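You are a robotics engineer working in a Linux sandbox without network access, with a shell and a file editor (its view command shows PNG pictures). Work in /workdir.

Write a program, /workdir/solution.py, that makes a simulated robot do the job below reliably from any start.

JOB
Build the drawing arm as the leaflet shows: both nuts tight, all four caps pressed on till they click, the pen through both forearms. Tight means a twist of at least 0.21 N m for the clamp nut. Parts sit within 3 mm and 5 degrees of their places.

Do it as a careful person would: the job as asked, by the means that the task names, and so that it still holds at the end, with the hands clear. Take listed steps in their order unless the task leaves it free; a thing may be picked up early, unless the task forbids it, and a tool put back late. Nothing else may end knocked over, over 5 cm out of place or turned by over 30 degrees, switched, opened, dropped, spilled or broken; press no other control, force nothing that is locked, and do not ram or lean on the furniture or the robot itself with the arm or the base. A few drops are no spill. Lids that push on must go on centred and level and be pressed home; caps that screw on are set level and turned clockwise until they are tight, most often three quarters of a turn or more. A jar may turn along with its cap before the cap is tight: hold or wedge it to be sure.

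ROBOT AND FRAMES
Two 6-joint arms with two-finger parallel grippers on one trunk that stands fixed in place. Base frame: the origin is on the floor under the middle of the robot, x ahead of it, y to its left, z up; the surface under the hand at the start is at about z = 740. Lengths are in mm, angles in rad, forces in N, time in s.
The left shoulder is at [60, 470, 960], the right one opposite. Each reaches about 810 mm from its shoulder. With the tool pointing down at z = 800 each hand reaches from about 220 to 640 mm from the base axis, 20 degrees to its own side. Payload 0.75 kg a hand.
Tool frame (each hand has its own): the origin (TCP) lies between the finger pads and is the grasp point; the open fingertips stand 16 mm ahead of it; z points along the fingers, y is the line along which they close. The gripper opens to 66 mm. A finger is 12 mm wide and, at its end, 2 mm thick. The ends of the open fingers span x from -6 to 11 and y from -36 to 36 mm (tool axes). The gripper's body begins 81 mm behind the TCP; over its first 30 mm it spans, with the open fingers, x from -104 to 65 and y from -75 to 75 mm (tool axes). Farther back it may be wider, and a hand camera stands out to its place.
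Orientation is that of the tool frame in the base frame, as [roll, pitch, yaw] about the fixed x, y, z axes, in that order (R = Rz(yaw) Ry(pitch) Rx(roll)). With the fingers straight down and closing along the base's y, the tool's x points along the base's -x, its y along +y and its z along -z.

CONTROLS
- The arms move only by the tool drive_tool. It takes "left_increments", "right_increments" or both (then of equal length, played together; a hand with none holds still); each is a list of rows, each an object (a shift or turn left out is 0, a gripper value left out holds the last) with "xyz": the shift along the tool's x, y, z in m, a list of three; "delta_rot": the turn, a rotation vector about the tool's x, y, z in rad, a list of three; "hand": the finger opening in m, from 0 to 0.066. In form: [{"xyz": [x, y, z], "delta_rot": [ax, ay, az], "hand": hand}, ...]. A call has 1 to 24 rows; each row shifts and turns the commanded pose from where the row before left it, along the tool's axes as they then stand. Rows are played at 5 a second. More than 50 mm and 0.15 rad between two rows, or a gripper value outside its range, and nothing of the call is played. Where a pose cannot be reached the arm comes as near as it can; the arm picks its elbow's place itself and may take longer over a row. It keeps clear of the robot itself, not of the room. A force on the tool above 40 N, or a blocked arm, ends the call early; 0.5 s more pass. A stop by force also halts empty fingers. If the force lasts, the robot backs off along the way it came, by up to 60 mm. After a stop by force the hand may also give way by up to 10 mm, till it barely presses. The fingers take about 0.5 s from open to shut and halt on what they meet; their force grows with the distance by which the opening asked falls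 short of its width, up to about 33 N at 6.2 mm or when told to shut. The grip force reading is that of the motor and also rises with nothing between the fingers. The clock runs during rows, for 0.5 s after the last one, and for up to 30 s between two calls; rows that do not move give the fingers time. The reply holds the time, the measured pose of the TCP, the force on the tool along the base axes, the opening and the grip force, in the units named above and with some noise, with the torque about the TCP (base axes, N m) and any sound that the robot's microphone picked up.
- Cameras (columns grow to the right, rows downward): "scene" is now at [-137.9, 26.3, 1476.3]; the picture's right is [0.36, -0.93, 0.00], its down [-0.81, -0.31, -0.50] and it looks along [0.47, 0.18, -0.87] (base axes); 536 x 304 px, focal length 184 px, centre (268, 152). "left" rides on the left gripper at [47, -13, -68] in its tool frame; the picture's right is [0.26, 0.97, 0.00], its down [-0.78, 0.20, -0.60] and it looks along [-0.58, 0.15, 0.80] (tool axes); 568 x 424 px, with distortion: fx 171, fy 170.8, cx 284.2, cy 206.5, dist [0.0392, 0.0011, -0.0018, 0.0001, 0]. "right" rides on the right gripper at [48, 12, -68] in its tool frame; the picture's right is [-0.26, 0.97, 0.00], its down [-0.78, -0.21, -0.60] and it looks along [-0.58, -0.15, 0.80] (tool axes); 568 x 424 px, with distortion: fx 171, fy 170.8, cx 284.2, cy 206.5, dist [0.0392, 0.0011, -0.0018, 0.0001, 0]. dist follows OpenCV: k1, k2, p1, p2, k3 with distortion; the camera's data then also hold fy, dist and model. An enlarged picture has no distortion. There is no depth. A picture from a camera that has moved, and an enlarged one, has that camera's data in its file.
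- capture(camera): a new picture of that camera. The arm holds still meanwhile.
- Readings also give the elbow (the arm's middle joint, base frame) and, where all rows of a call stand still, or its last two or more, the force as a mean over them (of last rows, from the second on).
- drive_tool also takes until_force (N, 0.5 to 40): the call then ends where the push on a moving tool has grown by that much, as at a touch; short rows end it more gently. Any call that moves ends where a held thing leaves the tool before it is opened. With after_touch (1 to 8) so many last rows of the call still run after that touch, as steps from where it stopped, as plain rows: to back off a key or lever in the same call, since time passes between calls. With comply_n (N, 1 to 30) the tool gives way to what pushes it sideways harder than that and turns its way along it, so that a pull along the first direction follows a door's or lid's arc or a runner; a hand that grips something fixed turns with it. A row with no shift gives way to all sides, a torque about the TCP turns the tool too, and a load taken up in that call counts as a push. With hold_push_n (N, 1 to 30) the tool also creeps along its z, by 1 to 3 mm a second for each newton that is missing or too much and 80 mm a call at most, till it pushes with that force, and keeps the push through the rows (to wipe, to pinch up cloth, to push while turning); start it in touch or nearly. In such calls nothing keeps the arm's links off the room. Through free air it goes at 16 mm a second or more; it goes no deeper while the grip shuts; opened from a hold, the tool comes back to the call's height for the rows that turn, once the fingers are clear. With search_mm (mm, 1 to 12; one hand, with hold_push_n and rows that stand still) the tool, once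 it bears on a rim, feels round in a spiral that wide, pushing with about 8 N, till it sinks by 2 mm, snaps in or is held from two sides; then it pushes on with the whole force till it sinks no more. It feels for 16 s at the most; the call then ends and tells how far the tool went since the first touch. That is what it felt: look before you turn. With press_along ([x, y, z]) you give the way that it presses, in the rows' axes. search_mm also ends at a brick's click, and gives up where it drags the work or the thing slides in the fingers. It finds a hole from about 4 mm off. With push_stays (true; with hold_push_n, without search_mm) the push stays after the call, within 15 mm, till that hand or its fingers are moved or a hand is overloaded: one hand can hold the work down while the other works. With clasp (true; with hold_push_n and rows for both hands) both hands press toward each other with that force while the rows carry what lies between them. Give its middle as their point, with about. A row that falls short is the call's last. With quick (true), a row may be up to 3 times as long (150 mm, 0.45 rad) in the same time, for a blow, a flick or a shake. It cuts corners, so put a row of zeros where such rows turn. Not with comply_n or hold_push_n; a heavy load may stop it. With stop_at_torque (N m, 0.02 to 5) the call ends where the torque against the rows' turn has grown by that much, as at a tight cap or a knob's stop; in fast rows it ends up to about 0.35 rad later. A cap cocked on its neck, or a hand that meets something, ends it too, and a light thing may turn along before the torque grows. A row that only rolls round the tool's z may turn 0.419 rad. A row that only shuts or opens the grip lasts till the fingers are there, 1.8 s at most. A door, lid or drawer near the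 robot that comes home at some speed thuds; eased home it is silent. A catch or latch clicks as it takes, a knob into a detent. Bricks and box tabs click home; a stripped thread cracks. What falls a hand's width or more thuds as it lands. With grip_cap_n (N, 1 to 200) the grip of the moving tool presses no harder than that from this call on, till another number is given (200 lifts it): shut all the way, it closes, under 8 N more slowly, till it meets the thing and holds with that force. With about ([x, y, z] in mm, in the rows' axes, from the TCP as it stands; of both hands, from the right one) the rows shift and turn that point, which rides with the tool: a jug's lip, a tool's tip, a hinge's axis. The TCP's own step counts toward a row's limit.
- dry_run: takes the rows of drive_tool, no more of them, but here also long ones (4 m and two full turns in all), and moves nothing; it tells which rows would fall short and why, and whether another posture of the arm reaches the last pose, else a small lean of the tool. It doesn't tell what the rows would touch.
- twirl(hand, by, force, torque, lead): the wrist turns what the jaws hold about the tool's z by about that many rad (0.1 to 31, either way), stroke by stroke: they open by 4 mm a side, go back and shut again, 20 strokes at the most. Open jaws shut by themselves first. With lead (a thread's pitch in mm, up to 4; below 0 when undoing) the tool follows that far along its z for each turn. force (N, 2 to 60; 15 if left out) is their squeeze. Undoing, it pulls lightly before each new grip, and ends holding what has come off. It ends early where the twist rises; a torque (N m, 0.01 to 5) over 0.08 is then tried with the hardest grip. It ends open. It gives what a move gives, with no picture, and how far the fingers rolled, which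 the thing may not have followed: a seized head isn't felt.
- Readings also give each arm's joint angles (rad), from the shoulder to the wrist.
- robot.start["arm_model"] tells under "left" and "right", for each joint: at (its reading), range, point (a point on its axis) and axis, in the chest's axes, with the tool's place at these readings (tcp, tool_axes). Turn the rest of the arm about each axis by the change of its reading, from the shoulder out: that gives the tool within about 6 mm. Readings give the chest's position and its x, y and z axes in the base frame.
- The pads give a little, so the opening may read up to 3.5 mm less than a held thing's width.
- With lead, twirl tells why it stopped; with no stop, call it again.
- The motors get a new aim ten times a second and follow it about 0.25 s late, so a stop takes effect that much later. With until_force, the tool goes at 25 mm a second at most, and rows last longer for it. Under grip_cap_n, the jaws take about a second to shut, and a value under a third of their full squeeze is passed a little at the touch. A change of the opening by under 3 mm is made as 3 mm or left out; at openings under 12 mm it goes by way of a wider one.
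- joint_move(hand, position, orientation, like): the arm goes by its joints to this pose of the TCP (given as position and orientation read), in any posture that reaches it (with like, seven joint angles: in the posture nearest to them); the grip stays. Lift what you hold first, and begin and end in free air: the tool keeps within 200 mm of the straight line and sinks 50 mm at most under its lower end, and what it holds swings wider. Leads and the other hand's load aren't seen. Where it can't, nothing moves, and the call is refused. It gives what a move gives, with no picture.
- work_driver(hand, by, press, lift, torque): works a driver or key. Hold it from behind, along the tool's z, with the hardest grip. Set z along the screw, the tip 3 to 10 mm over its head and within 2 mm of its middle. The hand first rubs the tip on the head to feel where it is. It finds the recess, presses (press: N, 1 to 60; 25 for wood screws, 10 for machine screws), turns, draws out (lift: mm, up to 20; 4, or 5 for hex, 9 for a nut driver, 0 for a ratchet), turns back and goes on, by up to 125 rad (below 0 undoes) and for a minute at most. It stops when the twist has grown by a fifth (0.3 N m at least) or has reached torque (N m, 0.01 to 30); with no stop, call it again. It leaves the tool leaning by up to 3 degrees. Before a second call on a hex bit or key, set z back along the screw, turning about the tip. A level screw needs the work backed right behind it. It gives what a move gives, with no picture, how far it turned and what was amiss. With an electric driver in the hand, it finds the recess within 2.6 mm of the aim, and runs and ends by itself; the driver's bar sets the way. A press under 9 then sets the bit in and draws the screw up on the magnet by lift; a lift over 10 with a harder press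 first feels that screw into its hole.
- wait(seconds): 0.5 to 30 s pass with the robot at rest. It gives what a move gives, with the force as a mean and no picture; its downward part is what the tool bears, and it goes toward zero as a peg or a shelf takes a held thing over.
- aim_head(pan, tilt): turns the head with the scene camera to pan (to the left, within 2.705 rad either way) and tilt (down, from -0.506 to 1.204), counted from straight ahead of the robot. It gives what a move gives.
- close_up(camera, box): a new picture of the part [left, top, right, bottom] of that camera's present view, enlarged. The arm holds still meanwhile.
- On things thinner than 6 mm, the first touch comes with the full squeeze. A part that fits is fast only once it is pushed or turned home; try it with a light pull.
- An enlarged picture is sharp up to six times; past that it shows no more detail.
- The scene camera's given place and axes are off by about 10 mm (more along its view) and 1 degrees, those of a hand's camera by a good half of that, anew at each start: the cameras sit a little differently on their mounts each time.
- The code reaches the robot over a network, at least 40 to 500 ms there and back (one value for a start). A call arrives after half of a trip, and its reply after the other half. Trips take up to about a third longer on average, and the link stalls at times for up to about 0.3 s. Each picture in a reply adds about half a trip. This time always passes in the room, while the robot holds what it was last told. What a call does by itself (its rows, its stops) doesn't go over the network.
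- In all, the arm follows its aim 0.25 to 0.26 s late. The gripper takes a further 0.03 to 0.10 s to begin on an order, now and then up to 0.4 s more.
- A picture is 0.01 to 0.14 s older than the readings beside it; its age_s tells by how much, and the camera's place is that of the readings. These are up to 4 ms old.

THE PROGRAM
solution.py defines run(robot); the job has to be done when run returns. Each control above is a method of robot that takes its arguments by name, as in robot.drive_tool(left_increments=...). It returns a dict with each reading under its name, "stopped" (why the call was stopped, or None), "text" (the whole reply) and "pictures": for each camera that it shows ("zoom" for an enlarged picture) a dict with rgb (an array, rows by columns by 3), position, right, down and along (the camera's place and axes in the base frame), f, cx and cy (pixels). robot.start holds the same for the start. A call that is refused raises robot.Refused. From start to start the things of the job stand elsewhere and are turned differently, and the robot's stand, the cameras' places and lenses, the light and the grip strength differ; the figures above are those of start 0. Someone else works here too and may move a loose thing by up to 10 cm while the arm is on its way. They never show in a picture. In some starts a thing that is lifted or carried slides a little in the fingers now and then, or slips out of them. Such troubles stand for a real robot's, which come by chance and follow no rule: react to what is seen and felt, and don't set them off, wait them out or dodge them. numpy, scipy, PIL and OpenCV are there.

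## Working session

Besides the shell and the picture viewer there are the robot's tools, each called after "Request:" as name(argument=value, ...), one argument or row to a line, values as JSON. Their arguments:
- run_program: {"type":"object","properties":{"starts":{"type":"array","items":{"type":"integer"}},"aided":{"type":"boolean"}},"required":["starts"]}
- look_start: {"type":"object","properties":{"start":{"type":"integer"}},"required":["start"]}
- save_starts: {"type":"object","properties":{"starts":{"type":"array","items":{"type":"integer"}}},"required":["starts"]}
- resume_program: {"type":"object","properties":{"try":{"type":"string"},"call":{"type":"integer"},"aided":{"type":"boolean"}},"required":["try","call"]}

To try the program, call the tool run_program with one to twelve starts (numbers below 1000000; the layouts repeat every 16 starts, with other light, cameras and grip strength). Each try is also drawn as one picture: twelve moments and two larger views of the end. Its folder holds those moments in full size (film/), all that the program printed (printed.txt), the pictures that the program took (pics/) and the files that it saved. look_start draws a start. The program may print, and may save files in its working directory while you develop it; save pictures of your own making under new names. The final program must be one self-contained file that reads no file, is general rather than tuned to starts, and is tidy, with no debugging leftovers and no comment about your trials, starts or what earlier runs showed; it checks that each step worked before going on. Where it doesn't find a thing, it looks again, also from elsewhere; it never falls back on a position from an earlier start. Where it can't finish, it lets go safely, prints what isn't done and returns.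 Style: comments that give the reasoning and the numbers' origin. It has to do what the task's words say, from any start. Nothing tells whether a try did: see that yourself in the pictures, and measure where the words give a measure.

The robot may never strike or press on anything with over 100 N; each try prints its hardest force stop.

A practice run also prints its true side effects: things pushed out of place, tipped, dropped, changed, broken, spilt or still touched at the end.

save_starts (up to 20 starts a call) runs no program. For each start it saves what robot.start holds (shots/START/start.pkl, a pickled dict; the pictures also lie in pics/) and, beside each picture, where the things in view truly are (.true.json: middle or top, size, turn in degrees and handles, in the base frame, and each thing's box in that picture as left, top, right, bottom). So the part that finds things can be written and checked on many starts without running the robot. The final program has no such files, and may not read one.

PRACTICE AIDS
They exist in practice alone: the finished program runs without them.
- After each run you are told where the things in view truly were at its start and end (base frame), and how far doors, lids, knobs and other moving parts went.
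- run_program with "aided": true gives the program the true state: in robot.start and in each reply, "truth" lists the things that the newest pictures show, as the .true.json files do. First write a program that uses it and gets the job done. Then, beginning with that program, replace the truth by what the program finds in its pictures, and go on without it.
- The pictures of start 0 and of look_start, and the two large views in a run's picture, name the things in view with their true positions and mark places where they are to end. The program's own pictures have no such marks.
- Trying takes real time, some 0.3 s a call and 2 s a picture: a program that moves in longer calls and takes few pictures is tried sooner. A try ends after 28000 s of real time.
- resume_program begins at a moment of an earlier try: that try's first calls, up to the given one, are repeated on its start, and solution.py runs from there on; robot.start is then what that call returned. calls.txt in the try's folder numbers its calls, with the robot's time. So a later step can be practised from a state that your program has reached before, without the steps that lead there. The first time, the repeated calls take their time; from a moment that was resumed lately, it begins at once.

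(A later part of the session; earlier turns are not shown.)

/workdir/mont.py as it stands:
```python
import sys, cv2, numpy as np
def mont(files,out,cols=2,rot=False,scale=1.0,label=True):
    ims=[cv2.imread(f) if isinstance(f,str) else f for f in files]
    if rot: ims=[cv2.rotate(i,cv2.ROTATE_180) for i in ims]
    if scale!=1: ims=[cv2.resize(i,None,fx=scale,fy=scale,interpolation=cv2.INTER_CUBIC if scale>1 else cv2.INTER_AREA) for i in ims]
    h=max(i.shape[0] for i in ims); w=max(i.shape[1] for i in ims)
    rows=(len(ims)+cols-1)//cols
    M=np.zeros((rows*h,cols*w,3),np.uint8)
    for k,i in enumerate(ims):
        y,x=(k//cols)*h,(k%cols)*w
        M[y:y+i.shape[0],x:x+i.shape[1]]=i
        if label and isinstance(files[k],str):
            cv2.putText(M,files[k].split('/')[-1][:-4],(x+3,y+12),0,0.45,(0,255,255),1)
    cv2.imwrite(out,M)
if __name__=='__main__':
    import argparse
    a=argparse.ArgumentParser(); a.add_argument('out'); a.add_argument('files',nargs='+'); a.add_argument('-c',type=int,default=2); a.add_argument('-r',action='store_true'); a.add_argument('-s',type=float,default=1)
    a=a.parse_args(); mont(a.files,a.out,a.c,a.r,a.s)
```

```bash
cd /workdir && cat src/h_work.py
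```

```text
# ----------------------------------------------------------------------------------------------
# Handling: looking, picking up, putting down.
# ----------------------------------------------------------------------------------------------

class Bench:
    """Both arms and the cameras, with what they know of the table."""

    def __init__(self, robot):
        self.link = Link(robot)
        self.arms = [Arm(self.link, 'left'), Arm(self.link, 'right')]
        self.world = self.lens = self.eye = self.gain = None
        self.busy = None  # the arm that is not parked

    # ------------------------------------------------------------------------------ getting ready

    def park_angles(self, arm):
        return arm.angles_for(shift(280, arm.sign * 500, 1030) @ DOWN)  # out of the scene camera's way

    def set_up(self):
        for arm in self.arms:
            arm.sync(self.park_angles(arm))
        base = self.find_base()
        sightings = []
        for arm in self.arms:
            gains = []
            for angles in calibration_poses(arm, base, 10):
                arm.swing_to(angles, rest=2)
                view = arm.look(at(base, BASE.corners), 20)
                seen, share, information = sight_base(view, base, 1)
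                if share > 0.6:
                    sightings.append((arm, view.angles, inv(view.pose) @ seen, information))
                    gains.append(mat_gain(view, seen))
            if len(gains) < 6:
                raise Trouble(f'the {arm.side} hand does not see the base')
            arm.gain = np.median(np.vstack(gains), 0)
            arm.swing_to(self.park_angles(arm))
        self.world = World(solve_calibration(self.arms, sightings, base)[0])
        self.survey(first=True)

    def scene_close_up(self, box):
        return self.link.call('close_up', camera='scene', box=box)['pictures']['zoom']

    def find_base(self):
        """The base's rough pose: the teal patch of its size."""
        for pan in (-0.1, 0.35, -0.55):
            self.link.call('aim_head', pan=pan, tilt=0.87)
            self.lens = self.link.call('capture', camera='scene')['pictures']['scene']
            wide = View(self.lens, self.lens['rgb'].mean() / self.lens['rgb'].mean((0, 1)))
            for outline in cv2.findContours(wide.painted(TEAL), cv2.RETR_EXTERNAL, cv2.CHAIN_APPROX_NONE)[0]:
                (x, y), sides, angle = cv2.minAreaRect(wide.on_level(outline[:, 0], MAT + 10)[:, :2].astype(np.float32))
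                if abs(max(sides) - 235) < 45 and abs(min(sides) - 200) < 40:
                    view = View(self.scene_close_up(zoom_box(self.lens, at(inv(wide.pose), [[x, y, MAT]]), 150)))
                    seen, share, _ = sight_base(view, flat(x, y, MAT, wrap(rad(angle), np.pi / 2)), 0.5)
                    if share > 0.6:
                        return flat(*view.on_level(view.project(seen[:3, 3]), MAT), yaw_of(seen))
        raise Trouble('the base is not to be seen')

    def survey(self, first=False):
        """Finds the base and the loose parts in a mosaic of enlarged pictures from the head's camera."""
        self.park()
        world, wide = self.world, View(self.lens)
        field = [(x, y, 0) for x in (-270, 190) for y in (-620, 500)] + [(130, -370, 120)]
        pixel = wide.project(at(world.mat, field))
        low, high, tile = pixel.min(0).clip(0, wide.size), pixel.max(0).clip(0, wide.size), wide.size // 5
        steps = [np.linspace(a, b - t, int(np.ceil((b - a) / (t - 3)))).astype(int) for a, b, t in zip(low, high, tile)]
        view = View(stitch([self.scene_close_up(np.r_[corner, corner + tile].tolist()) for corner in itertools.product(*steps)]))
        if first:
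            # The base and the mat, whose place the hands have measured, tell where this camera truly is.
            seen = sight_base(view, world.base, 0.5)[0]
            seen = fit([(view, shape, np.eye(4), ()) for shape in (BASE, MAT_SHAPE)], seen, (10, 10, 10, 0.02, 0.02, 0.02),
                       (12, 8, 4, 3))[0]
            self.gain, self.eye = np.median(mat_gain(view, seen), 0), world.base @ inv(seen) @ view.pose
        view.pose, view.gain = self.eye, self.gain
        if not first:
            pose = slide(view, BASE, world.base, 70)[1]
            pose = fit([(view, BASE, np.eye(4), ())], pose, (20, 20, 0.1, 1e-4, 1e-4, 0.2), (16, 12, 8, 4, 3))[0]
            world.move_base(flat(*pose[:2, 3], MAT, yaw_of(pose)))
        world.parts = [part for part in world.parts if part.seated] + find_parts(view, world, first)
        if first:
            world.stands = [(part.kind.stand[1], flat(*part.pose[:3, 3], yaw_of(part.pose)))
                            for part in world.parts if part.kind.stand]

    # ------------------------------------------------------------------------------ getting about

    def park(self):
        if self.busy:
            self.travel(self.busy, self.busy.pose_at(self.park_angles(self.busy)))
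            self.busy = None

    def outline(self, arm):
        """Points on the hand and on what it holds, in the tool's frame."""
        points = [PALM_POINTS, finger_points(round(arm.opening))[::3]]
        return np.vstack(points + ([at(arm.load[1], arm.load[0].shape.edges[::4, :3])] if arm.load else []))

    def travel(self, arm, goal, clear=10, **options):
        """Up, across and down again, no higher than needed, so that what slips does not fall far."""
        if self.busy is not arm:
            self.park()
            self.busy = arm
        terrain, points, start = Terrain(self.world, *(arm.load or [])[:1]), self.outline(arm), arm.pose
        for height in np.arange(min(start[2, 3], goal[2, 3]), 1040, 15):
            a, b = arm.raised(start, height), arm.raised(goal, height)
            across = arm.arc(arm.angles_for(a), arm.angles_for(b))
            stops = np.array([arm.angles_for(a)] + across)
            checks = np.vstack([stops] + [stops[:-1] + share * np.diff(stops, axis=0) for share in (1 / 3, 2 / 3)])
            if all(terrain.room(at(arm.pose_at(angles), points), 10) > clear for angles in checks):
                break
        up, down = arm.line(start, a, 12), arm.line(b, goal, 12)
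        arm.follow(up + up[-1:] + across + across[-1:] + down, **options)

    def viewpoint(self, arm, tool, clear, points):
        """A pose near a tool pose, at least so many mm over it, from which the hand's camera sees these points."""
        terrain, outline, best = Terrain(self.world, *(arm.load or [])[:1]), self.outline(arm), (-np.inf, None)
        sideways = [np.zeros(3)] + [r * turn(Z * k * np.pi / 4)[:3, 0] for r in (18, 36) for k in range(8)]
        for rise, side in itertools.product((0, 15, 35, 60), sideways):
            pose = frame(side + (clear + rise) * Z) @ tool
            eye = at(inv(pose), (pose @ arm.mount)[:3, 3])
            local = at(inv(pose), points)
            seen = at(inv(arm.mount), local)
            shown = (np.abs(seen[:, :2]) < seen[:, 2:] * [1.2, 0.95]).all(1) & (seen[:, 2] > 45)
            shown &= ~fingers_shape(round(arm.opening)).hides(local, eye, 2.0)
            if arm.load:
                shown &= ~arm.load[0].shape.hides(at(inv(arm.load[1]), local), at(inv(arm.load[1]), eye), 2.0)
            score = shown.mean() - (rise + norm(side)) / 300 - 3 * max(arm.strain(pose) - 1, 0)
            if score > best[0] and terrain.room(at(pose, outline), 5) > 6:
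                best = score, pose
        return arm.raised(tool, tool[2, 3] + clear + 80) if best[1] is None else best[1]

    # ------------------------------------------------------------------------------ loose parts

    def inspect(self, arm, part, tool):
        """Looks at a loose part from near a tool pose and corrects its pose."""
        kind, world = part.kind, self.world
        points = at(part.pose, part.shape.edges[::7, :3])
        self.travel(arm, self.viewpoint(arm, tool, 35, points), rest=2)
        for margin in (12, 110):
            view = arm.look(points, margin)
            view.blockers = view.blockers if margin < 50 else [(fingers_shape(round(arm.opening)), view.tool, 2.0)]
            near = [guesses(view, world, kind, pixel, point, False) for pixel, point in patches(view, world, kind)]
            near = sorted((poses for poses in near if self.unclaimed(at(poses[0], kind.middle), part)),
                          key=lambda poses: norm(at(poses[0], kind.middle) - part.middle))
            score, pose = recognise(view, world, kind, [part.pose], [part])
            if score < 0.85 or kind in (SHAFT_CAP, ELBOW_CAP):
                score, pose = max([(score, pose)] + [recognise(view, world, kind, poses, [part]) for poses in near[:2]],
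                                  key=lambda found: found[0])
            note('inspect', view, [(part.shape, pose)], kind.name, score, gap(part.pose, pose))
            if score > 0.65:
                part.pose = pose
                return margin < 50
        world.refuted.append((kind, part.middle))
        raise Trouble(f'the {kind.name} is not where it was')

    def unclaimed(self, point, part):
        return all(norm(other.middle - point) > 0.8 * other.kind.radius for other in self.world.parts
                   if other is not part and other.kind.paints[0] == part.kind.paints[0])

    def pick(self, part, move):
        arm, grasp, tool = move.arm, move.grasp, move.take.tool
        above = max(at(part.pose, part.shape.corners)[:, 2].max() - at(tool, PAD)[2], 0)
        above = min(above, 12) + 9
        self.travel(arm, shift(z=above + 8) @ tool, opening=move.take.opening)
        miss = arm.settle(shift(z=above) @ tool, 0.9)
        arm.sink(shift(z=above) @ tool, above + miss[2] * -1, step=4, rest=1)
        before = arm.pose
        arm.grip(0)
        say('grip', arm.opening, 'miss', gap(tool, before), gap(before, arm.pose))
        if abs(arm.opening + 1.2 - grasp.width) > 2.5:
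            raise Trouble(f'the fingers missed the {part.kind.name}')
        # The pads centre the part and square it up; the rest stays as it was when they shut.
        held = inv(arm.pose) @ move.take.pose
        line = held[:3, :3] @ grasp.tool[:3, 1]
        middle = at(held, grasp.middle)
        held = frame(middle * [1, 0, 1]) @ swing(line, Y) @ frame(-middle) @ held
        arm.load = part, held
        self.lift(arm, 14)
        arm.gripped = grasp.width - 1.2

    def lift(self, arm, height):
        pose = arm.pose
        arm.glide(arm.raised(pose, pose[2, 3] + height), step=5)

    def measure_load(self, arm, views):
        """Fits the held part's pose in the hand; between the pads it can only slide along them and turn about their line."""
        part, held = arm.load
        view, pad = views[0], views[0].tool @ frame(PAD)
        offset = frame(-PAD) @ held
        sights = [(view, part.shape, offset, ()) for view in views]

        def fitted(start, spread, prior):
            pose = fit(sights, start, spread, (12, 8, 4, 3), prior)[0]
            return likeness(view, part.kind, pose @ offset, ()), pose

        def slid(turned, down, reach):
            start = shift(z=-down) @ pad @ turn(Y * turned) @ offset
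            return slide(view, part.shape, start, reach, level=False)[1] @ inv(offset)

        # Its tilt is known better from how it lay than from a picture, unless the picture plainly says otherwise.
        found = [fitted(start, (1.5, 1, 1.5, 0.004, 0.005, 0.012), pad) for start in (pad, slid(0, 0, 4))]
        starts = [slid(turned, down, 10) for turned in (0, -0.12, 0.12, -0.3, 0.3, -0.6, 0.6) for down in (0, 6)]
        found += [(score - 0.05, pose) for score, pose in
                  (fitted(start, (8, 1, 8, 0.004, 0.2, 0.012), pad) for start in starts[:2 if max(found, key=score_of)[0] > 0.85 else None])]
        score, pose = max(found, key=score_of)
        note('load', view, [(part.shape, pose @ offset)], part.kind.name, score, twist(inv(pad) @ pose), max(found[:2], key=score_of)[0])
        if score < 0.5:
            raise Trouble(f'the {part.kind.name} is not in the hand as it should be')
        arm.load = part, inv(view.tool) @ pose @ offset

    def release(self, arm, opening, height=25):
        part, held = arm.load
        part.pose, arm.load = arm.pose @ held, None
        arm.grip(opening)
        self.lift(arm, height)

    def put_down(self, move):
        """Sets the held part down on the table, the mat or the base."""
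        arm = move.arm
        part = arm.load[0]
        self.travel(arm, shift(z=18) @ move.put.pose @ inv(arm.load[1]), rest=2)
        self.measure_load(arm, [arm.look(at(arm.pose @ arm.load[1], part.shape.corners), 12)])
        tool = move.put.pose @ inv(arm.load[1])
        if not self.fits(arm, tool, move.grasp.width):
            raise Trouble(f'the {part.kind.name} has turned in the hand')
        arm.glide(shift(z=12) @ tool)
        miss = arm.settle(shift(z=4) @ tool, 2.0)
        arm.sink(shift(z=4) @ tool, 4.5 - miss[2], rest=1)
        self.release(arm, move.put.opening)

    def fits(self, arm, tool, width):
        """Whether the loaded hand can go to a pose that differs from the planned one."""
        terrain = Terrain(self.world, arm.load[0])
        return (arm.strain(tool) < 1.15 and terrain.room(at(tool, PALM_POINTS), 5) > 2
                and terrain.room(at(tool, finger_points(round(width))), 1) > -0.5)

    def let_go(self, arm):
        """Frees a hand, whatever it holds and however: it feels its way down onto a free spot before it opens."""
        part, arm.gripped = arm.load and arm.load[0], None
        if part and arm.opening > 2.5:
            self.lift(arm, 30)
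            terrain = Terrain(self.world, part)
            spots = free_spots(self.arms, self.world, terrain, part, nowhere)
            hang = 2 * part.kind.radius
            tools = [frame(spot + 3 * Z) @ turn(Z * yaw) @ frame(axes=arm.pose[:3, :3]) @ shift(z=-16)
                     for spot in spots for yaw in np.arange(12) * np.pi / 6]
            tool = min(tools, key=lambda tool: arm.strain(shift(z=hang) @ tool) + arm.strain(tool)
                       + (terrain.room(at(tool, PALM_POINTS), 7) < 4) * 9)
            self.travel(arm, shift(z=hang) @ tool, clear=hang)
            start, aimed = arm.pose, 0.0
            while aimed < start[2, 3] - tool[2, 3] - 1 and arm.pose[2, 3] < start[2, 3] - aimed + 4:
                depth = min(8.0, start[2, 3] - tool[2, 3] - aimed)
                arm.sink(shift(z=-aimed) @ start, depth, rest=1)
                aimed += depth
            say('let go at', arm.pose[2, 3] - tool[2, 3])
        arm.load = None
        arm.grip(min(arm.opening + 12, 66), grip_cap_n=200)
        self.lift(arm, 40)
```

```bash
cd /workdir && cat src/i_build.py t/dbg.py t/main1.py
```

```text
# ----------------------------------------------------------------------------------------------
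# Building: the leaflet's steps, and how each part is brought to its seat.
# ----------------------------------------------------------------------------------------------

class Step:
    """One part's place: its pose on the part that carries it (None: the base), and how high over it they first meet."""

    def __init__(self, name, kind, carrier, pose, entry):
        self.name, self.kind, self.carrier, self.pose, self.entry = name, kind, carrier, pose, entry
        self.part, self.done = None, False


def leaflet():
    """The steps in the leaflet's order. Heights follow from the parts' sizes."""
    sides = (('left', 1), ('right', -1))
    servos = [Step(f'{name} servo', SERVO, None, flat(*POCKET * [1, k], 10), 12) for name, k in sides]
    slate = Step('slate', SLATE, None, flat(SLATE_X, 0, 10, np.pi / 2), 4)
    bar = Step('clamp bar', BAR, None, flat(STUD[0], 0, 46, np.pi / 2), 23)
    nuts = [Step(f'{name} nut', NUT, None, flat(*STUD * [1, k], 54), 15) for name, k in sides]
    left, right = uppers = [Step(f'{name} upper arm', UPPER_ARM, servo, flat(SHAFT_X, 0, 38, k * rad(135)), 22)
                            for (name, k), servo in zip(sides, servos)]
    shaft_caps = [Step(f'{name} shaft cap', SHAFT_CAP, servo, flat(SHAFT_X, 0, 52), 8) for (name, _), servo in zip(sides, servos)]
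    layers = [Step('right ring', RING, right, flat(UPPER, 0, 8), 28), Step('footed forearm', FOOTED, left, flat(UPPER, 0, 8), 28),
              Step('left ring', RING, left, flat(UPPER, 0, 18), 18), Step('plain forearm', PLAIN, right, flat(UPPER, 0, 18), 18)]
    elbow_caps = [Step(f'{name} elbow cap', ELBOW_CAP, upper, flat(UPPER, 0, 28), 8) for (name, _), upper in zip(sides, uppers)]
    pen = Step('pen', PEN, layers[3], flat(FORE, 0, -50), 60)
    return servos + [slate, bar] + nuts + uppers + shaft_caps + layers + elbow_caps + [pen]


class Builder(Bench):
    def __init__(self, robot):
        super().__init__(robot)
        self.steps = leaflet()

    def built(self, kind):
        return [step.part for step in self.steps if step.kind is kind and step.part]

    def seat(self, step):
        """Where a step's part belongs, as things stand."""
        pose = (step.carrier.part.pose if step.carrier else self.world.base) @ step.pose
        yaw = yaw_of(pose)
        if step.kind in (FOOTED, PLAIN):
            # The forearms meet where the circles round the two elbows cross, on the slate's side.
            left, right = (at(upper.pose, [UPPER, 0, 0]) for upper in self.built(UPPER_ARM))
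            meeting = (left + right) / 2 + cross(Z, unit(left - right)) * math.sqrt(FORE ** 2 - norm(left - right) ** 2 / 4)
            if step.kind is PLAIN:
                meeting = at(self.built(FOOTED)[0].pose, [FORE, 0, 0])
            yaw = angle_about(Z, X, meeting - pose[:3, 3])
        return flat(*pose[:3, 3], yaw)

    # ------------------------------------------------------------------------------ making room

    def bring_base_near(self):
        """Slides the base to where both hands reach all of it, as far as the mat and the stands allow."""
        world, (x, y) = self.world, self.world.base[:2, 3]
        goal = flat(np.clip(402, x - 120, x), np.clip(0, y - 85, y + 87), MAT, yaw_of(world.base))
        way = [moved(world.base, gap(world.base, goal) * share) for share in np.linspace(0, 1, 9)]

        def swept(points, margin):
            return np.any([(np.abs(at(inv(pose), points)[:, :2]) < np.array([117.5, 100]) + margin + 12).all(1) for pose in way], 0)

        def move_one_aside():
            for part in world.loose():
                if not part.kind.stand and swept(at(part.pose, part.shape.corners), 0).any():
                    self.put_down(self.fetch(part, lambda: plan_stopover(self.arms, world, part, [], swept)[1]))
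                    return True
            return False

        for _ in range(12):
            if not self.attempt(move_one_aside):
                break
        self.attempt(self.drag_base, goal)

    def drag_base(self, goal):
        """Grips the base across a pocket and slides it slowly."""
        world, choices = self.world, []
        for arm, lean, yaw in itertools.product(self.arms, rad(np.arange(-45, 46, 5)), (0, np.pi)):
            hold = flat(POCKET[0] - 12, arm.sign * POCKET[1], 18, yaw) @ turn(Y * lean) @ DOWN @ frame(-PAD)
            choices.append((stance_cost(arm, world.base @ hold) + stance_cost(arm, goal @ hold), arm, hold))
        cost, arm, hold = min(choices, key=lambda choice: choice[0])
        if cost == np.inf:
            raise Trouble('the base is out of reach')
        self.travel(arm, shift(z=60) @ world.base @ hold, opening=42, rest=2)
        self.measure_base(arm, 20)
        arm.settle(shift(z=16) @ world.base @ hold, 1.5)
        arm.sink(shift(z=16) @ world.base @ hold, 16, step=4, rest=1)
        arm.grip(0)
        arm.glide(goal @ hold, step=5, rest=2)
        pose = arm.pose @ inv(hold)
        world.move_base(flat(*pose[:2, 3], MAT, yaw_of(pose)))
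        arm.grip(42)
        self.lift(arm, 60)
        self.measure_base(arm, 20)

    def measure_base(self, arm, doubt):
        view = arm.look(at(self.world.base, [POCKET[0], 0, 20])[None], 80)
        blockers = [(part.shape, part.pose, 1.0) for part in self.world.parts]
        pose = slide(view, BASE, self.world.base, doubt, blockers)[1]
        pose, share, _ = fit([(view, BASE, np.eye(4), blockers)], pose, (10, 10, 0.7, 0.003, 0.003, 0.1), (16, 12, 8, 4, 3))
        note('base', view, [(BASE, pose)], share, gap(self.world.base, pose))
        if share < 0.5:
            raise Trouble('the base is not where it was')
        self.world.move_base(flat(*pose[:2, 3], MAT, yaw_of(pose)))

    # ------------------------------------------------------------------------------ fetching

    def fetch(self, part, plan):
        """Looks at a part, plans with what the look showed, and picks it up. Returns the move."""
        move = plan()
        for _ in range(4):
            # Where the far view allows no plan, a close one may.
            arm, tool = (move.arm, move.take.tool) if move else self.vantage(part)
            before = part.pose
            sharp = self.inspect(arm, part, tool)
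            move = plan()
            if move and sharp and move.arm is arm and norm(at(before, part.kind.middle) - part.middle) < 25:
                self.pick(part, move)
                return move
        raise Trouble(f'no way was found to take the {part.kind.name}')

    def vantage(self, part):
        """An arm and a pose of its hand to look at a part from."""
        poses = [frame(part.middle + 25 * Z) @ turn(Z * yaw) @ turn(Y * lean) @ DOWN
                 for yaw in np.arange(12) * np.pi / 6 for lean in (-0.8, -0.4, 0, 0.4, 0.7)]
        return min(itertools.product(self.arms, poses), key=lambda choice: min(stance_cost(*choice), 9 + choice[0].strain(choice[1])))

    def plan_for(self, step, part):
        """The next move for a part: straight to its seat, or to a stopover where that is much the easier."""
        seats = [self.seat(step)]
        move = plan_carry(self.arms, Terrain(self.world, part), part, seats)
        if move is None or move.cost > 2.0:
            cost, stopover = plan_stopover(self.arms, self.world, part, seats)
            if stopover and (move is None or cost - stopover.cost < move.put.cost + move.grasp.cost - 0.5):
                return stopover._replace(final=False)
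        return move

    def choose(self, step):
        """Of the loose parts of a kind, the one on the step's own side of the base."""
        parts = [part for part in self.world.loose() if part.kind is step.kind]
        if not parts:
            raise Trouble(f'no {step.kind.name} is to be seen')
        side = np.sign(at(inv(self.world.base), self.seat(step)[:3, 3])[1])
        return max(parts, key=lambda part: side * part.middle[1])

    def fit_part(self, step):
        part = self.choose(step)
        for _ in range(5):
            move = self.fetch(part, lambda: self.plan_for(step, part))
            say('move', move.arm.side, move.final, round(move.cost, 2), 'lean', np.degrees(np.arcsin(move.put.tool[2, 0])), move.grasp.middle, move.take.opening, move.put.opening)
            if move.final:
                return self.assemble(step, move)
            self.put_down(move)
        raise Trouble(f'the {part.kind.name} could not be turned the right way')

    # ------------------------------------------------------------------------------ fitting together

    def measure_seat(self, arm, step, views):
        """Fits the base, then the part that carries the seat, each turning about the seat so that it is found best."""
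        world, pivot = self.world, frame(self.seat(step)[:3, 3] + step.entry * Z)
        load = [(arm.load[0].shape, views[0].tool @ arm.load[1], 1.0)] if arm.load else []
        held = (arm.load or [])[:1]
        blockers = load + [(part.shape, part.pose, 1.0) for part in world.parts
                           if part not in held and norm(part.middle - pivot[:3, 3]) < 170]
        start = slide(views[0], BASE, world.base, 8, blockers)[1]
        offset = inv(pivot) @ world.base
        pose, share, _ = fit([(view, BASE, offset, blockers) for view in views], start @ inv(offset), (3, 3, 0.7, 0.004, 0.004, 0.05))
        pose = pose @ offset
        note('seat-base', views[0], [(BASE, pose, blockers)], share, gap(world.base, pose))
        if share < 0.5:
            raise Trouble('the base is not where it was')
        world.move_base(pose)
        if step.carrier:
            part = step.carrier.part
            blockers, offset = load + world.blockers(part.middle, part, *held), inv(pivot) @ part.pose
            start = slide(views[0], part.shape, part.pose, 5, blockers)[1]
            pose, share, _ = fit([(view, part.shape, offset, blockers) for view in views], start @ inv(offset), (2, 2, 0.5, 0.01, 0.01, 0.05))
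            note('seat-carrier', views[-1], [(part.shape, pose @ offset, blockers)], share, gap(part.pose, pose @ offset))
            part.pose = pose @ offset

    def aim(self, step, move):
        """Brings the held part near its seat and measures both from there. Returns the tool's pose for seating it."""
        arm = move.arm
        part, seat = arm.load[0], self.seat(step)
        joint = at(seat, [(4 * math.cos(a), 4 * math.sin(a), step.entry - d) for a in np.arange(8) * np.pi / 4 for d in (0, 4, 8)])
        if step.kind in (SERVO, SLATE, BAR):
            joint = at(seat, step.kind.shape.edges[::9, :3] * [1, 1, 0] + step.entry * Z)
        self.travel(arm, self.viewpoint(arm, move.put.tool, step.entry + 10, joint), rest=3)
        points = np.vstack([joint, at(arm.pose @ arm.load[1], part.shape.corners)])
        near = np.vstack([joint, at(arm.pose @ arm.load[1], [(0, 0, 0), (0, 0, 12)])])
        views = [arm.look(points, 40), arm.look(near if step.kind not in (SERVO, SLATE, BAR) else points, 11)]
        self.measure_load(arm, views[::-1])
        self.measure_seat(arm, step, views)
        tool = self.tool_for(arm, step, move)
        if not self.fits(arm, tool, move.grasp.width):
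            raise Trouble(f'the {part.kind.name} has turned in the hand')
        return tool

    def tool_for(self, arm, step, move):
        seat = self.seat(step)
        if step.kind.fold > 1:
            tools = [seat @ alike @ inv(arm.load[1]) for alike in step.kind.alike]
            return min(tools, key=lambda tool: norm(gap(tool, move.put.tool)[3:]))
        return seat @ inv(arm.load[1])

    def insert(self, step, arm, tool, home):
        """Lowers the held part until it is within so many mm of its seat, and feels for the way where it is held up."""
        point, searches = arm.load[1][:3, 3], 0
        hover = shift(z=step.entry + 2.5) @ tool
        arm.glide(shift(z=8) @ hover, step=8)
        miss = arm.settle(hover, 0.6, point)
        say('hover', miss, gap(hover, arm.pose)[3:] * 57)

        def height():
            return (at(arm.pose, point) - at(tool, point))[2]

        aimed = height()
        while height() > home:
            depth = min(9.0, aimed - home + 4)
            arm.sink(shift(z=aimed) @ tool, depth, step=1.5, rest=1)
            aimed -= depth
            say('sunk', at(arm.pose, point) - at(tool, point), aimed, self.link.reply[arm.side + '_contact_force'], heard(self.link.reply))
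            if height() > home and height() - aimed > 3.5:
                if searches == 2:
                    return False
                arm.feel(8, 3)
                aimed, searches = height(), searches + 1
                say('searched', at(arm.pose, point) - at(tool, point))
        return True

    def assemble(self, step, move):
        arm = move.arm
        part = arm.load[0]
        for _ in range(3):
            tool = self.aim(step, move)
            if self.insert(step, arm, tool, {NUT: 9.0, SHAFT_CAP: 6.0, ELBOW_CAP: 6.0}.get(step.kind, 1.5)):
                break
        else:
            raise Trouble(f'the {step.name} does not go in')
        point = arm.load[1][:3, 3]
        if step.kind in (SHAFT_CAP, ELBOW_CAP):
            for force in (5, 10, 15, 20, 25):
                arm.nudge([arm.winding(5, point) * k / 3 for k in (1, 2, 3)], rest=2)
                say('press', force, at(arm.pose, point) - at(tool, point), self.link.reply[arm.side + '_contact_force'], heard(self.link.reply))
                say(self.link.reply['text'].split('tilt')[-1])
                if 'click' in heard(self.link.reply):
                    break
            arm.nudge([-arm.winding(force, point)], rest=1)
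        self.measure_load(arm, [arm.look(at(arm.pose @ arm.load[1], part.shape.corners), 8)])
        say('seen', arm.pose[:3, 3] + arm.pose[:3, :3] @ arm.load[1][:3, 3] - self.seat(step)[:3, 3])
        self.release(arm, move.put.opening, 30)
        part.seated, step.part, step.done = True, part, True
        if step.kind is NUT:
            self.screw(step, arm)
        view = arm.look(at(part.pose, part.shape.corners), 15)
        part.pose = refine([view], part.kind, part.pose, self.world.blockers(part.middle, part), 2, 0.03)
        note('after', view, [(part.shape, part.pose)], part.pose[:3, 3] - self.seat(step)[:3, 3], np.degrees([tilt_of(part.pose), wrap(yaw_of(part.pose) - yaw_of(self.seat(step)), 2 * np.pi / part.kind.fold)]))

    def over_nut(self, arm, nut, wrist):
        """Joint angles with the hand's axis through a nut, as upright as the arm's reach allows."""
        middle = at(nut, [0, 0, 8])
        outward = unit((middle - arm.chain.shoulder) * [1, 1, 0])
        for lean in rad(np.arange(EXTRA_LEAN, 25, 0.5)):
            pose = frame(middle) @ turn(cross(outward, Z) * lean) @ DOWN @ shift(z=-11 - 16 * lean)
            if arm.chain.stretch(frame(-arm.offset) @ pose) < STRETCH + 3:
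                break
        say('lean', np.degrees(lean))
        return np.r_[arm.angles_for(pose)[:5], wrist]

    def measure_nut(self, arm, step):
        part = step.part
        view = arm.look(at(part.pose, part.shape.corners), 14)
        starts = [slide(view, part.shape, shift(z=z) @ part.pose, 6)[1] for z in (0, -4)]
        pose, share, _ = max((fit([(view, part.shape, np.eye(4), ())], start, (5, 5, 5, 0.02, 0.02, 0.001), (24, 16, 12, 8, 4, 3))
                              for start in starts), key=lambda found: found[1])
        note('nut', view, [(part.shape, pose)], share, pose[:3, 3] - self.seat(step)[:3, 3], np.degrees(pose[:2, 2]))
        part.pose = flat(*pose[:3, 3])

    def screw(self, step, arm):
        part = step.part

        def twist_now():
            return np.array(self.link.reply[arm.side + '_moment']) @ arm.pose[:3, 2], (arm.angles - arm.chain.inverse(arm.aim))[5] * 15

        arm.roll(arm.angles[5] - 2.9)
        for stroke in range(9):
            self.measure_nut(arm, step)
            tool = arm.pose_at(self.over_nut(arm, part.pose, 2.9))
            miss = at(inv(tool) @ arm.pose, [0, 0, 12]) - [0, 0, 12]
            say('stroke', stroke, 'miss', miss)
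            if norm(miss) > 1.5:
                arm.glide(shift(z=6) @ tool, step=5)
                arm.settle(tool, 0.8)
            arm.grip(0, grip_cap_n=8)
            arm.play([arm.aim] * 3)
            say('gripped', arm.opening, self.link.reply[arm.side + '_grip_force'])
            for k in range(4):
                arm.roll(1.45, 0.3, rest=2)
                say('  rolled', np.array(twist_now()) * 100, arm.pose[:3, 3] - tool[:3, 3], arm.opening, heard(self.link.reply))
            tight = twist_now()[1] > 0.12
            arm.grip(38, grip_cap_n=200)
            arm.roll(-5.8)
            if tight:
                break
        self.measure_nut(arm, step)
        arm.grip(0)
        for k in range(14):
            arm.roll(0.06, 0.02, rest=3)
            say('  tightening', np.array(twist_now()) * 100, np.degrees(arm.angles[5]), heard(self.link.reply))
            if twist_now()[1] > 0.45:
                break
        arm.grip(38)
        self.measure_nut(arm, step)
        self.lift(arm, 30)

    def attempt(self, action, *arguments):
        """Tries something several times, with free hands and a fresh look at the table after each failure."""
        for tries in range(4, 0, -1):
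            try:
                return action(*arguments)
            except Trouble as trouble:
                say('TROUBLE', trouble, loud=True)
                if self.busy:
                    self.let_go(self.busy)
                if tries == 1:
                    raise
                self.survey()
import pickle, time, sys, os, traceback
np.set_printoptions(suppress=True,linewidth=200,precision=2)
def tw(p): return twist(p)*[1,1,1,57.3,57.3,57.3]
_call=Link.call
CALLS=[0]; NOTES=[0]; LOGF=open('log.txt','w'); VERBOSE=[True]
def _counted(self,name,**a):
    CALLS[0]+=1
    return _call(self,name,**a)
Link.call=_counted
def heard(r):
    t=r.get('text',''); return str(r.get('sound') or '')+' '.join(l for l in t.split('\n') if 'sound' in l.lower() or 'click' in l.lower() or 'thud' in l.lower())
def fmt(a):
    if isinstance(a,np.ndarray) and a.shape==(6,): a=a*[1,1,1,57.3,57.3,57.3]
    if isinstance(a,(np.ndarray,list)): return '['+' '.join(f'{x:.1f}' for x in np.ravel(a))+']'
    return f'{a:.2f}' if isinstance(a,float) else str(a)
def say(*a,loud=False):
    line=f'{CALLS[0]} '+' '.join(fmt(x) for x in a); LOGF.write(line+'\n'); LOGF.flush()
    if loud: print(line)
def note(tag,view,items,*a):
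    NOTES[0]+=1; im=view.rgb[...,::-1].copy()
    for it in items:
        _,px,n,o=edge_samples(view,it[0],it[1],it[2] if len(it)>2 else ())
        for p,oo in zip(px,o): cv2.circle(im,(int(round(p[0])),int(round(p[1]))),0 if len(px)>500 else 1,(255,0,255) if oo else (0,0,255),-1)
    name=f'n{CALLS[0]:04d}_{tag}'; cv2.imwrite(name+'.jpg',cv2.rotate(im,cv2.ROTATE_180)); say(tag,*a)
class Fake:
    def __init__(s,start): s.start=start
def checkpoint(b,name):
    w=b.world
    S=dict(start={k:v for k,v in b.start0.items()},reply={k:v for k,v in b.link.reply.items() if k!='pictures'},calls=CALLS[0],
      arms=[{**{k:getattr(a,k) for k in('foot','mount','zero','lag','aim','gain')},'load':a.load and (w.parts.index(a.load[0]),a.load[1])} for a in b.arms],
      bench={k:getattr(b,k) for k in('lens','eye','gain')},busy=b.busy and b.busy.side,base=w.base,mat=w.mat,
      parts=[(p.kind.name,p.pose,p.seated) for p in w.parts],stands=[(k.name,p) for s,p in w.stands for k in KINDS if k.stand and k.stand[1] is s],
      steps=[(s.part and w.parts.index(s.part),s.done) for s in b.steps])
    pickle.dump(S,open(f'ck_{CALLS[0]}.pkl','wb')); say('CHECKPOINT',name,'t',round(b.link.reply['clock']),'cpu',round(time.process_time()))
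def restore(robot,path):
    S=pickle.load(open(path,'rb')); b=Builder(Fake(S['start'])); b.link.robot=robot; b.start0=S['start']
    b.link.reply={**S['start'],**S['reply'],**(robot.start if robot else {})}; CALLS[0]=S['calls']; K={k.name:k for k in KINDS}
    w=b.world=World(S['base']); w.mat=S['mat']
    for n,p,s in S['parts']: w.parts.append(Part(K[n],p)); w.parts[-1].seated=s
    w.stands=[(K[n].stand[1],p) for n,p in S['stands']]
    for a,d in zip(b.arms,S['arms']):
        for k,v in d.items(): setattr(a,k,v)
        if a.load: a.load=(w.parts[a.load[0]],a.load[1])
        if S['busy']==a.side: b.busy=a
    for k,v in S['bench'].items(): setattr(b,k,v)
    for s,(i,d) in zip(b.steps,S['steps']): s.part,s.done=(None if i is None else w.parts[i]),d
    return b
def resumed(robot):
    import glob
    if robot.start['clock']>0:
        for f in sorted(glob.glob('/workdir/runs/*/ck_*.pkl'),key=os.path.getmtime)[::-1]:
            r=pickle.load(open(f,'rb'))['reply']
            if abs(r['clock']-robot.start['clock'])<3 and norm(np.array(r['left_position'])-robot.start['left_position'])<3 and norm(np.array(r['right_position'])-robot.start['right_position'])<3:
                print('restored',f,r['clock'],robot.start['clock']); return restore(robot,f)
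        raise Exception('no checkpoint')
REC=[]
_play=Arm.play
def _recorded(self,aims,opening=None,**o):
    _play(self,aims,opening,**o); r=self.link.reply
    REC.append((CALLS[0],self.side,self.chain.inverse(self.aim),self.angles,r[self.side+'_contact_force'],r[self.side+'_moment'],r.get(self.side+'_mean force'),bool(self.load)))
Arm.play=_recorded
import atexit; atexit.register(lambda: pickle.dump(REC,open('rec.pkl','wb')))
def run(robot):
    global EXTRA_LEAN
    b=resumed(robot)
    try:
        if not b:
            b=Builder(robot); b.start0=dict(robot.start); b.set_up(); checkpoint(b,'set up')
        if not any(s.done for s in b.steps) and norm(b.world.base[:2,3]-b.world.mat[:2,3])<5:
            b.bring_base_near(); checkpoint(b,'dragged')
        steps=list(b.steps); steps[4],steps[5]=steps[5],steps[4]
        for s in steps:
            if not s.done and s.kind not in SKIP:
                EXTRA_LEAN=10 if s.name=='left nut' else 0
                say('STEP',s.name); b.attempt(b.fit_part,s); checkpoint(b,s.name)
                if s.name==STOP: break
        b.park()
    except Exception: print([s.name for s in b.steps if s.done][-1:]); traceback.print_exc(limit=-2,file=sys.stdout)
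    pickle.dump(REC,open('rec.pkl','wb'))
STOP='pen'; SKIP=()
```

View /workdir/v/m.png

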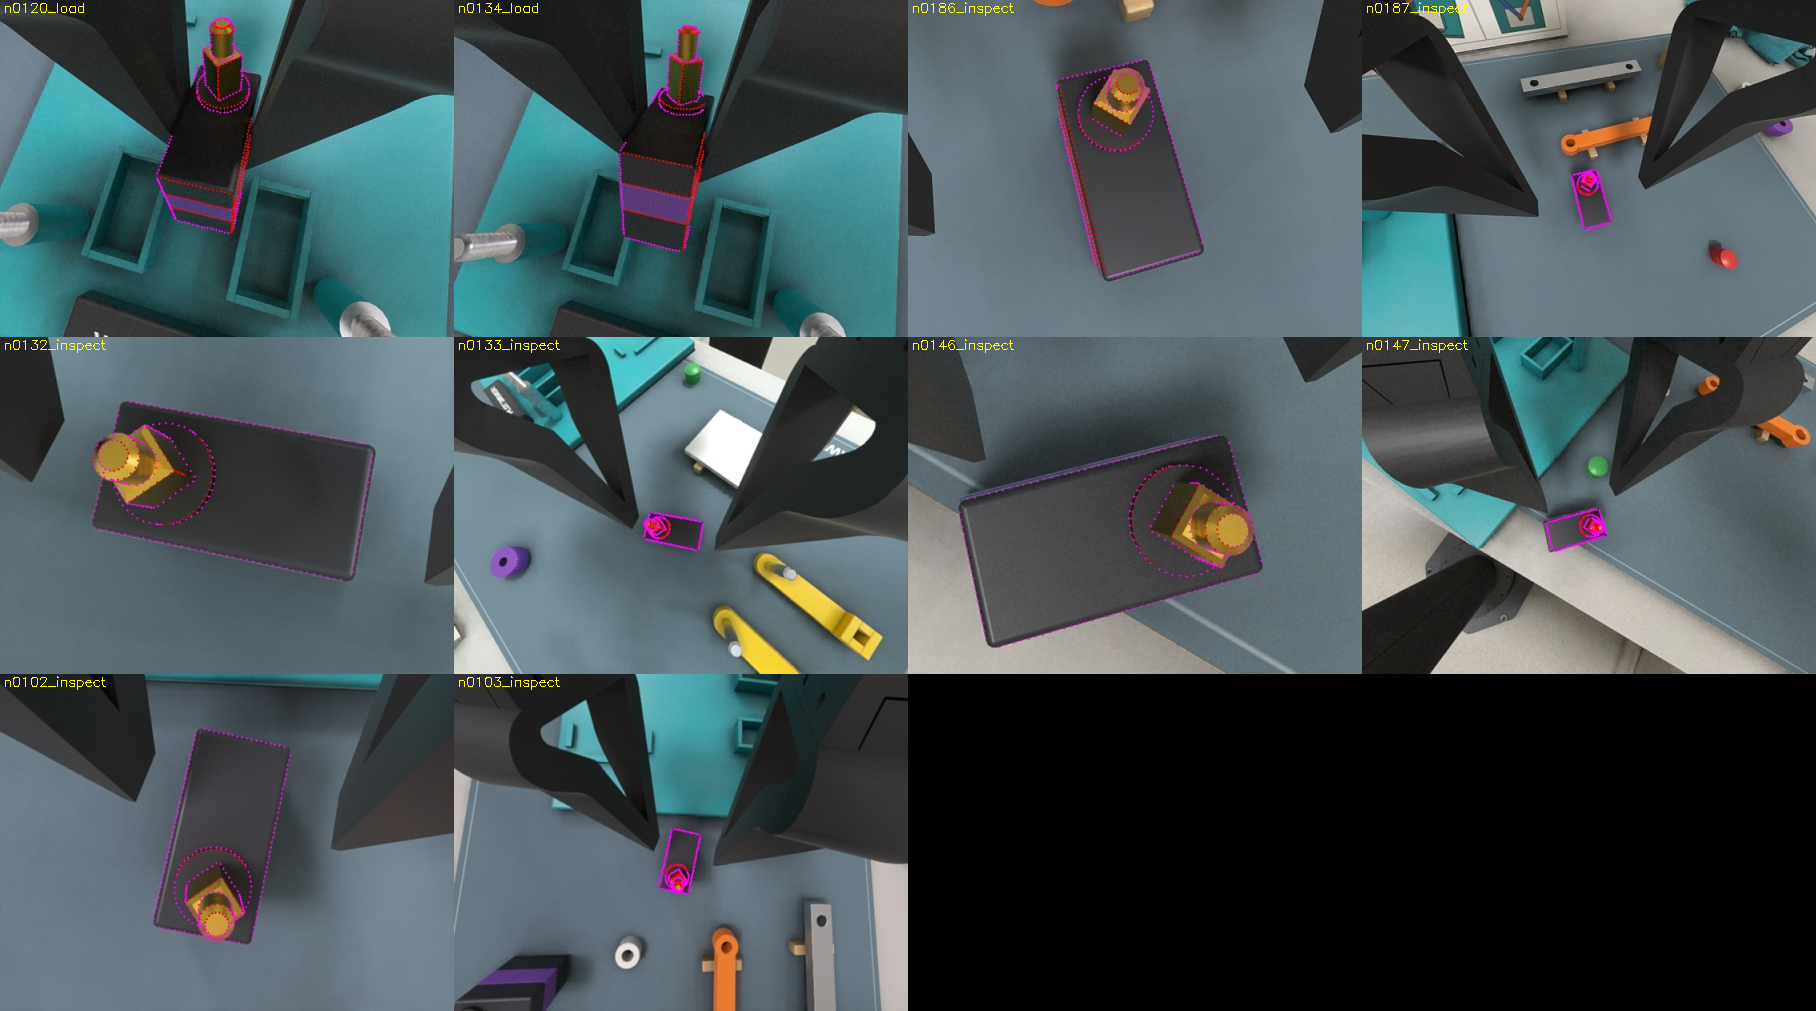

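```bash
cd /workdir && cat lg.sh dev.py && ls runs/020_start2 | head -80 && ./lg.sh 020_start2 100 400 170
```

```text
#!/bin/bash
# lg.sh run from to
awk -v a=${2:-0} -v b=${3:-99999} '$1>=a && $1<=b' runs/$1/log.txt | grep -v "settled\|CHECKPOINT" | cut -c1-${4:-140}
import pickle, sys, glob
for f in sorted(glob.glob('/workdir/src/*.py')): exec(compile(open(f).read(),f,'exec'))
from mont import mont
def draw(view,items,scale=1,rot=True):
    im=cv2.resize(view.rgb[...,::-1].copy(),None,fx=scale,fy=scale,interpolation=cv2.INTER_CUBIC)
    for it in items:
        sh,pose=it[:2]; bl=it[2] if len(it)>2 else ()
        _,px,n,o=edge_samples(view,sh,pose,bl)
        for p,oo in zip(px,o):
            q=tuple(int(round(v)) for v in (p+.5)*scale-.5)
            cv2.circle(im,q,0 if scale<2 else 1,(255,0,255) if oo else (0,0,255),-1)
    return cv2.rotate(im,cv2.ROTATE_180) if rot else im
def refine_dims(make,dims,views,poses,free,reaches=(6,4,3,2),spread=(30,30,30,.1,.1,.1),blockers=None):
    """alternate pose fit and dimension fit (numeric)"""
    dims=dict(dims)
    for reach in reaches:
        sh=make(**dims)
        poses=[fit([(v,sh,np.eye(4),())],p,spread,(reach,reach))[0] for v,p in zip(views,poses)]
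        H=np.zeros((len(free)+6*len(views),)*2); g=np.zeros(len(H))
        for k,(v,p) in enumerate(zip(views,poses)):
            pt,px,n,o=edge_samples(v,sh,p)
            pl,st=edge_candidates(v,px,n,reach)
            w=st*np.exp(-.5*(pl/max(reach/3,.7))**2); w/=w.sum(1,keepdims=True)+.15
            J=np.zeros((len(pt),len(H)))
            for j,name in enumerate(free):
                d=dict(dims); d[name]+=0.02
                pt2,px2,_,_=edge_samples(v,make(**d),p)
                from scipy.spatial import cKDTree
                dist,idx=cKDTree(pt2).query(pt)
                J[:,j]=np.where(dist<0.1,((px2[idx]-px)*n).sum(1)/0.02,0)
            for j in range(6):
                e=np.zeros(6); e[j]=1e-3 if j<3 else 1e-5
                J[:,len(free)+6*k+j]=((v.project(at(p@untwist(e),pt))-px)*n).sum(1)/e[j]
            H+=J.T@(J*w.sum(1,keepdims=True)); g+=J.T@(w*pl).sum(1)
        H+=np.diag([1.]*len(free)+list(1/np.square(spread))*len(views))
        x=np.linalg.solve(H,g)
        for j,name in enumerate(free): dims[name]+=x[j]
        poses=[p@untwist(x[len(free)+6*k:][:6]) for k,p in enumerate(poses)]
    sd=np.sqrt(np.diag(np.linalg.inv(H)))
    print(' '.join(f'{n}={dims[n]:.2f}({sd[j]*.5:.2f})' for j,n in enumerate(free)))
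    return dims,poses
def coarse(v,sh,p,reach=60):
    best=None
    for sc in (0.94,0.97,1,1.03,1.06):
        c=at(p,sh.corners.mean(0)); q=frame((c-v.pose[:3,3])*(sc-1))@p
        _,px,n,o=edge_samples(v,sh,q)
        d,s=slide(v,(px,n),reach)
        z=at(inv(v.pose),at(q,sh.corners.mean(0)))[2]
        q=frame(v.pose[:3,:3]@np.r_[d*z/v.f,0])@q
        q,share=fit([(v,sh,np.eye(4),())],q,(20,20,20,.04,.04,.04))
        if best is None or share>best[0]: best=(share,q)
    return best[1]
def defaults(make):
    import inspect
    return {k:v.default for k,v in inspect.signature(make).parameters.items()}
BOARD={**{k:(465,50) for k in(0,6,9,11)},1:(465,0),2:(465,0),3:(515,-100),4:(515,-50),5:(465,-50),14:(465,-50),7:(515,0),10:(515,0),8:(465,-100),12:(415,-100),13:(565,-150),15:(565,-50)}
import json, os
def note(*a): pass
def say(*a,**k): print(*a)
def load_ck(path):
    g=dict(globals()); src=open('/workdir/t/dbg.py').read().replace("open('log.txt','w')","open('/tmp/log.txt','w')"); exec(src,g); return g['restore'](None,path)
def pic(run,n,cam='zoom'):
    j=json.load(open(f'/workdir/runs/{run}/pics/{n:03d}_{cam}.json')); j['rgb']=cv2.imread(f'/workdir/runs/{run}/pics/{n:03d}_{cam}.png')[...,::-1].copy(); return j
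def hand_view(arm,p):
    view=View(p,arm.gain); view.angles=arm.chain.inverse(view.pose@inv(arm.given_mount)); view.tool=arm.pose_at(view.angles); view.pose=view.tool@arm.mount; return view
np.set_printoptions(suppress=True,linewidth=200,precision=2)
def tw(p): return twist(p)*[1,1,1,57.3,57.3,57.3]
calls.txt
ck_182.pkl
ck_64.pkl
ck_92.pkl
film
film.png
log.txt
n0066_inspect.jpg
n0075_load.jpg
n0082_base.jpg
n0092_base.jpg
n0094_inspect.jpg
n0104_load.jpg
n0104_seat-base.jpg
n0120_load.jpg
n0120_seat-base.jpg
n0134_load.jpg
n0134_seat-base.jpg
n0160_inspect.jpg
n0171_load.jpg
n0171_seat-base.jpg
n0179_load.jpg
n0182_after.jpg
n0186_inspect.jpg
n0187_inspect.jpg
pics
printed.txt
rec.pkl
solution.py
100 move left True 0.36 lean 20.00 [0.0 0.0 27.0] 36 36
104 load servo 0.58 [-0.2 0.8 -0.4 0.1 0.1 -0.7] 0.58
104 seat-base 0.94 [-0.0 -0.1 0.6 0.0 -0.1 -0.0]
110 hover [-0.4 0.3 0.2] [0.1 0.1 -0.2]
111 sunk [2.5 -1.0 11.8] 5.28 [-4.0 1.8 8.1] 
112 felt stopped in row 2 (left hand): it sank and bears again, or is held from two sides; the commanded pose is now the measured one 
113 searched [-3.1 -1.1 5.1]
114 sunk [-2.8 -1.5 4.6] -2.50 [-5.0 3.6 13.2] 
115 felt None 
116 searched [-1.0 -0.5 3.5]
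117 sunk [-0.8 -0.6 3.4] -2.50 [-3.8 3.5 11.9] 
120 load servo 0.73 [0.7 0.1 -2.3 0.8 17.7 -0.5] 0.36
120 seat-base 0.94 [0.6 0.7 0.0 0.0 0.0 -0.1]
124 hover [-0.6 0.0 0.5] [0.0 0.2 0.1]
125 sunk [3.6 -1.2 12.1] 4.97 [-0.4 -0.6 7.9] 
126 felt stopped in row 2 (left hand): it sank and bears again, or is held from two sides; the commanded pose is now the measured one 
127 searched [-0.6 -1.4 3.9]
128 sunk [-0.7 -1.8 3.4] -2.50 [-12.0 14.3 13.1] 
129 felt None 
130 searched [2.5 2.2 3.6]
131 sunk [2.5 2.0 3.6] -2.50 [-8.8 8.5 12.0] 
134 load servo 0.74 [-0.6 -0.0 -1.7 0.2 20.7 0.3] 0.28
134 seat-base 0.93 [2.6 3.2 -0.1 0.0 -0.0 0.1]
134 TROUBLE the servo has turned in the hand
145 let go at 20.16
160 inspect servo 0.73 [-1.0 -0.3 0.5 0.4 0.6 1.4]
166 grip 19.20 miss [0.3 0.5 0.2 0.1 0.2 0.2] [0.1 0.1 -0.2 0.1 -0.1 -0.0]
167 move left True 0.35 lean 15.00 [0.0 0.0 27.0] 36 36
171 load servo 0.53 [-0.3 0.5 -0.6 -0.1 -0.2 0.5] 0.53
171 seat-base 0.94 [0.1 -0.4 0.4 0.0 -0.1 0.1]
175 hover [0.7 0.0 -0.7] [-0.1 -0.0 -0.1]
176 sunk [0.6 -1.0 12.4] 6.24 [-3.3 2.1 9.2] 
177 felt stopped in row 2 (left hand): it sank and bears again, or is held from two sides; the commanded pose is now the measured one 
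178 searched [-4.2 5.4 0.3]
179 load servo 0.55 [-0.6 0.5 0.5 0.5 -0.5 -0.6] 0.55
179 seen [-4.9 5.0 -0.4]
182 after [-4.7 6.5 0.6] [0.5 1.3]
182 STEP right servo
186 inspect servo 0.62 [-0.5 0.3 -0.3 0.2 0.4 0.5]
187 inspect servo 0.56 [-1.4 -0.3 1.3 -1.1 0.9 -0.2]
187 TROUBLE the servo is not where it was
199 TROUBLE no servo is to be seen
208 TROUBLE no servo is to be seen
217 TROUBLE no servo is to be seen
```

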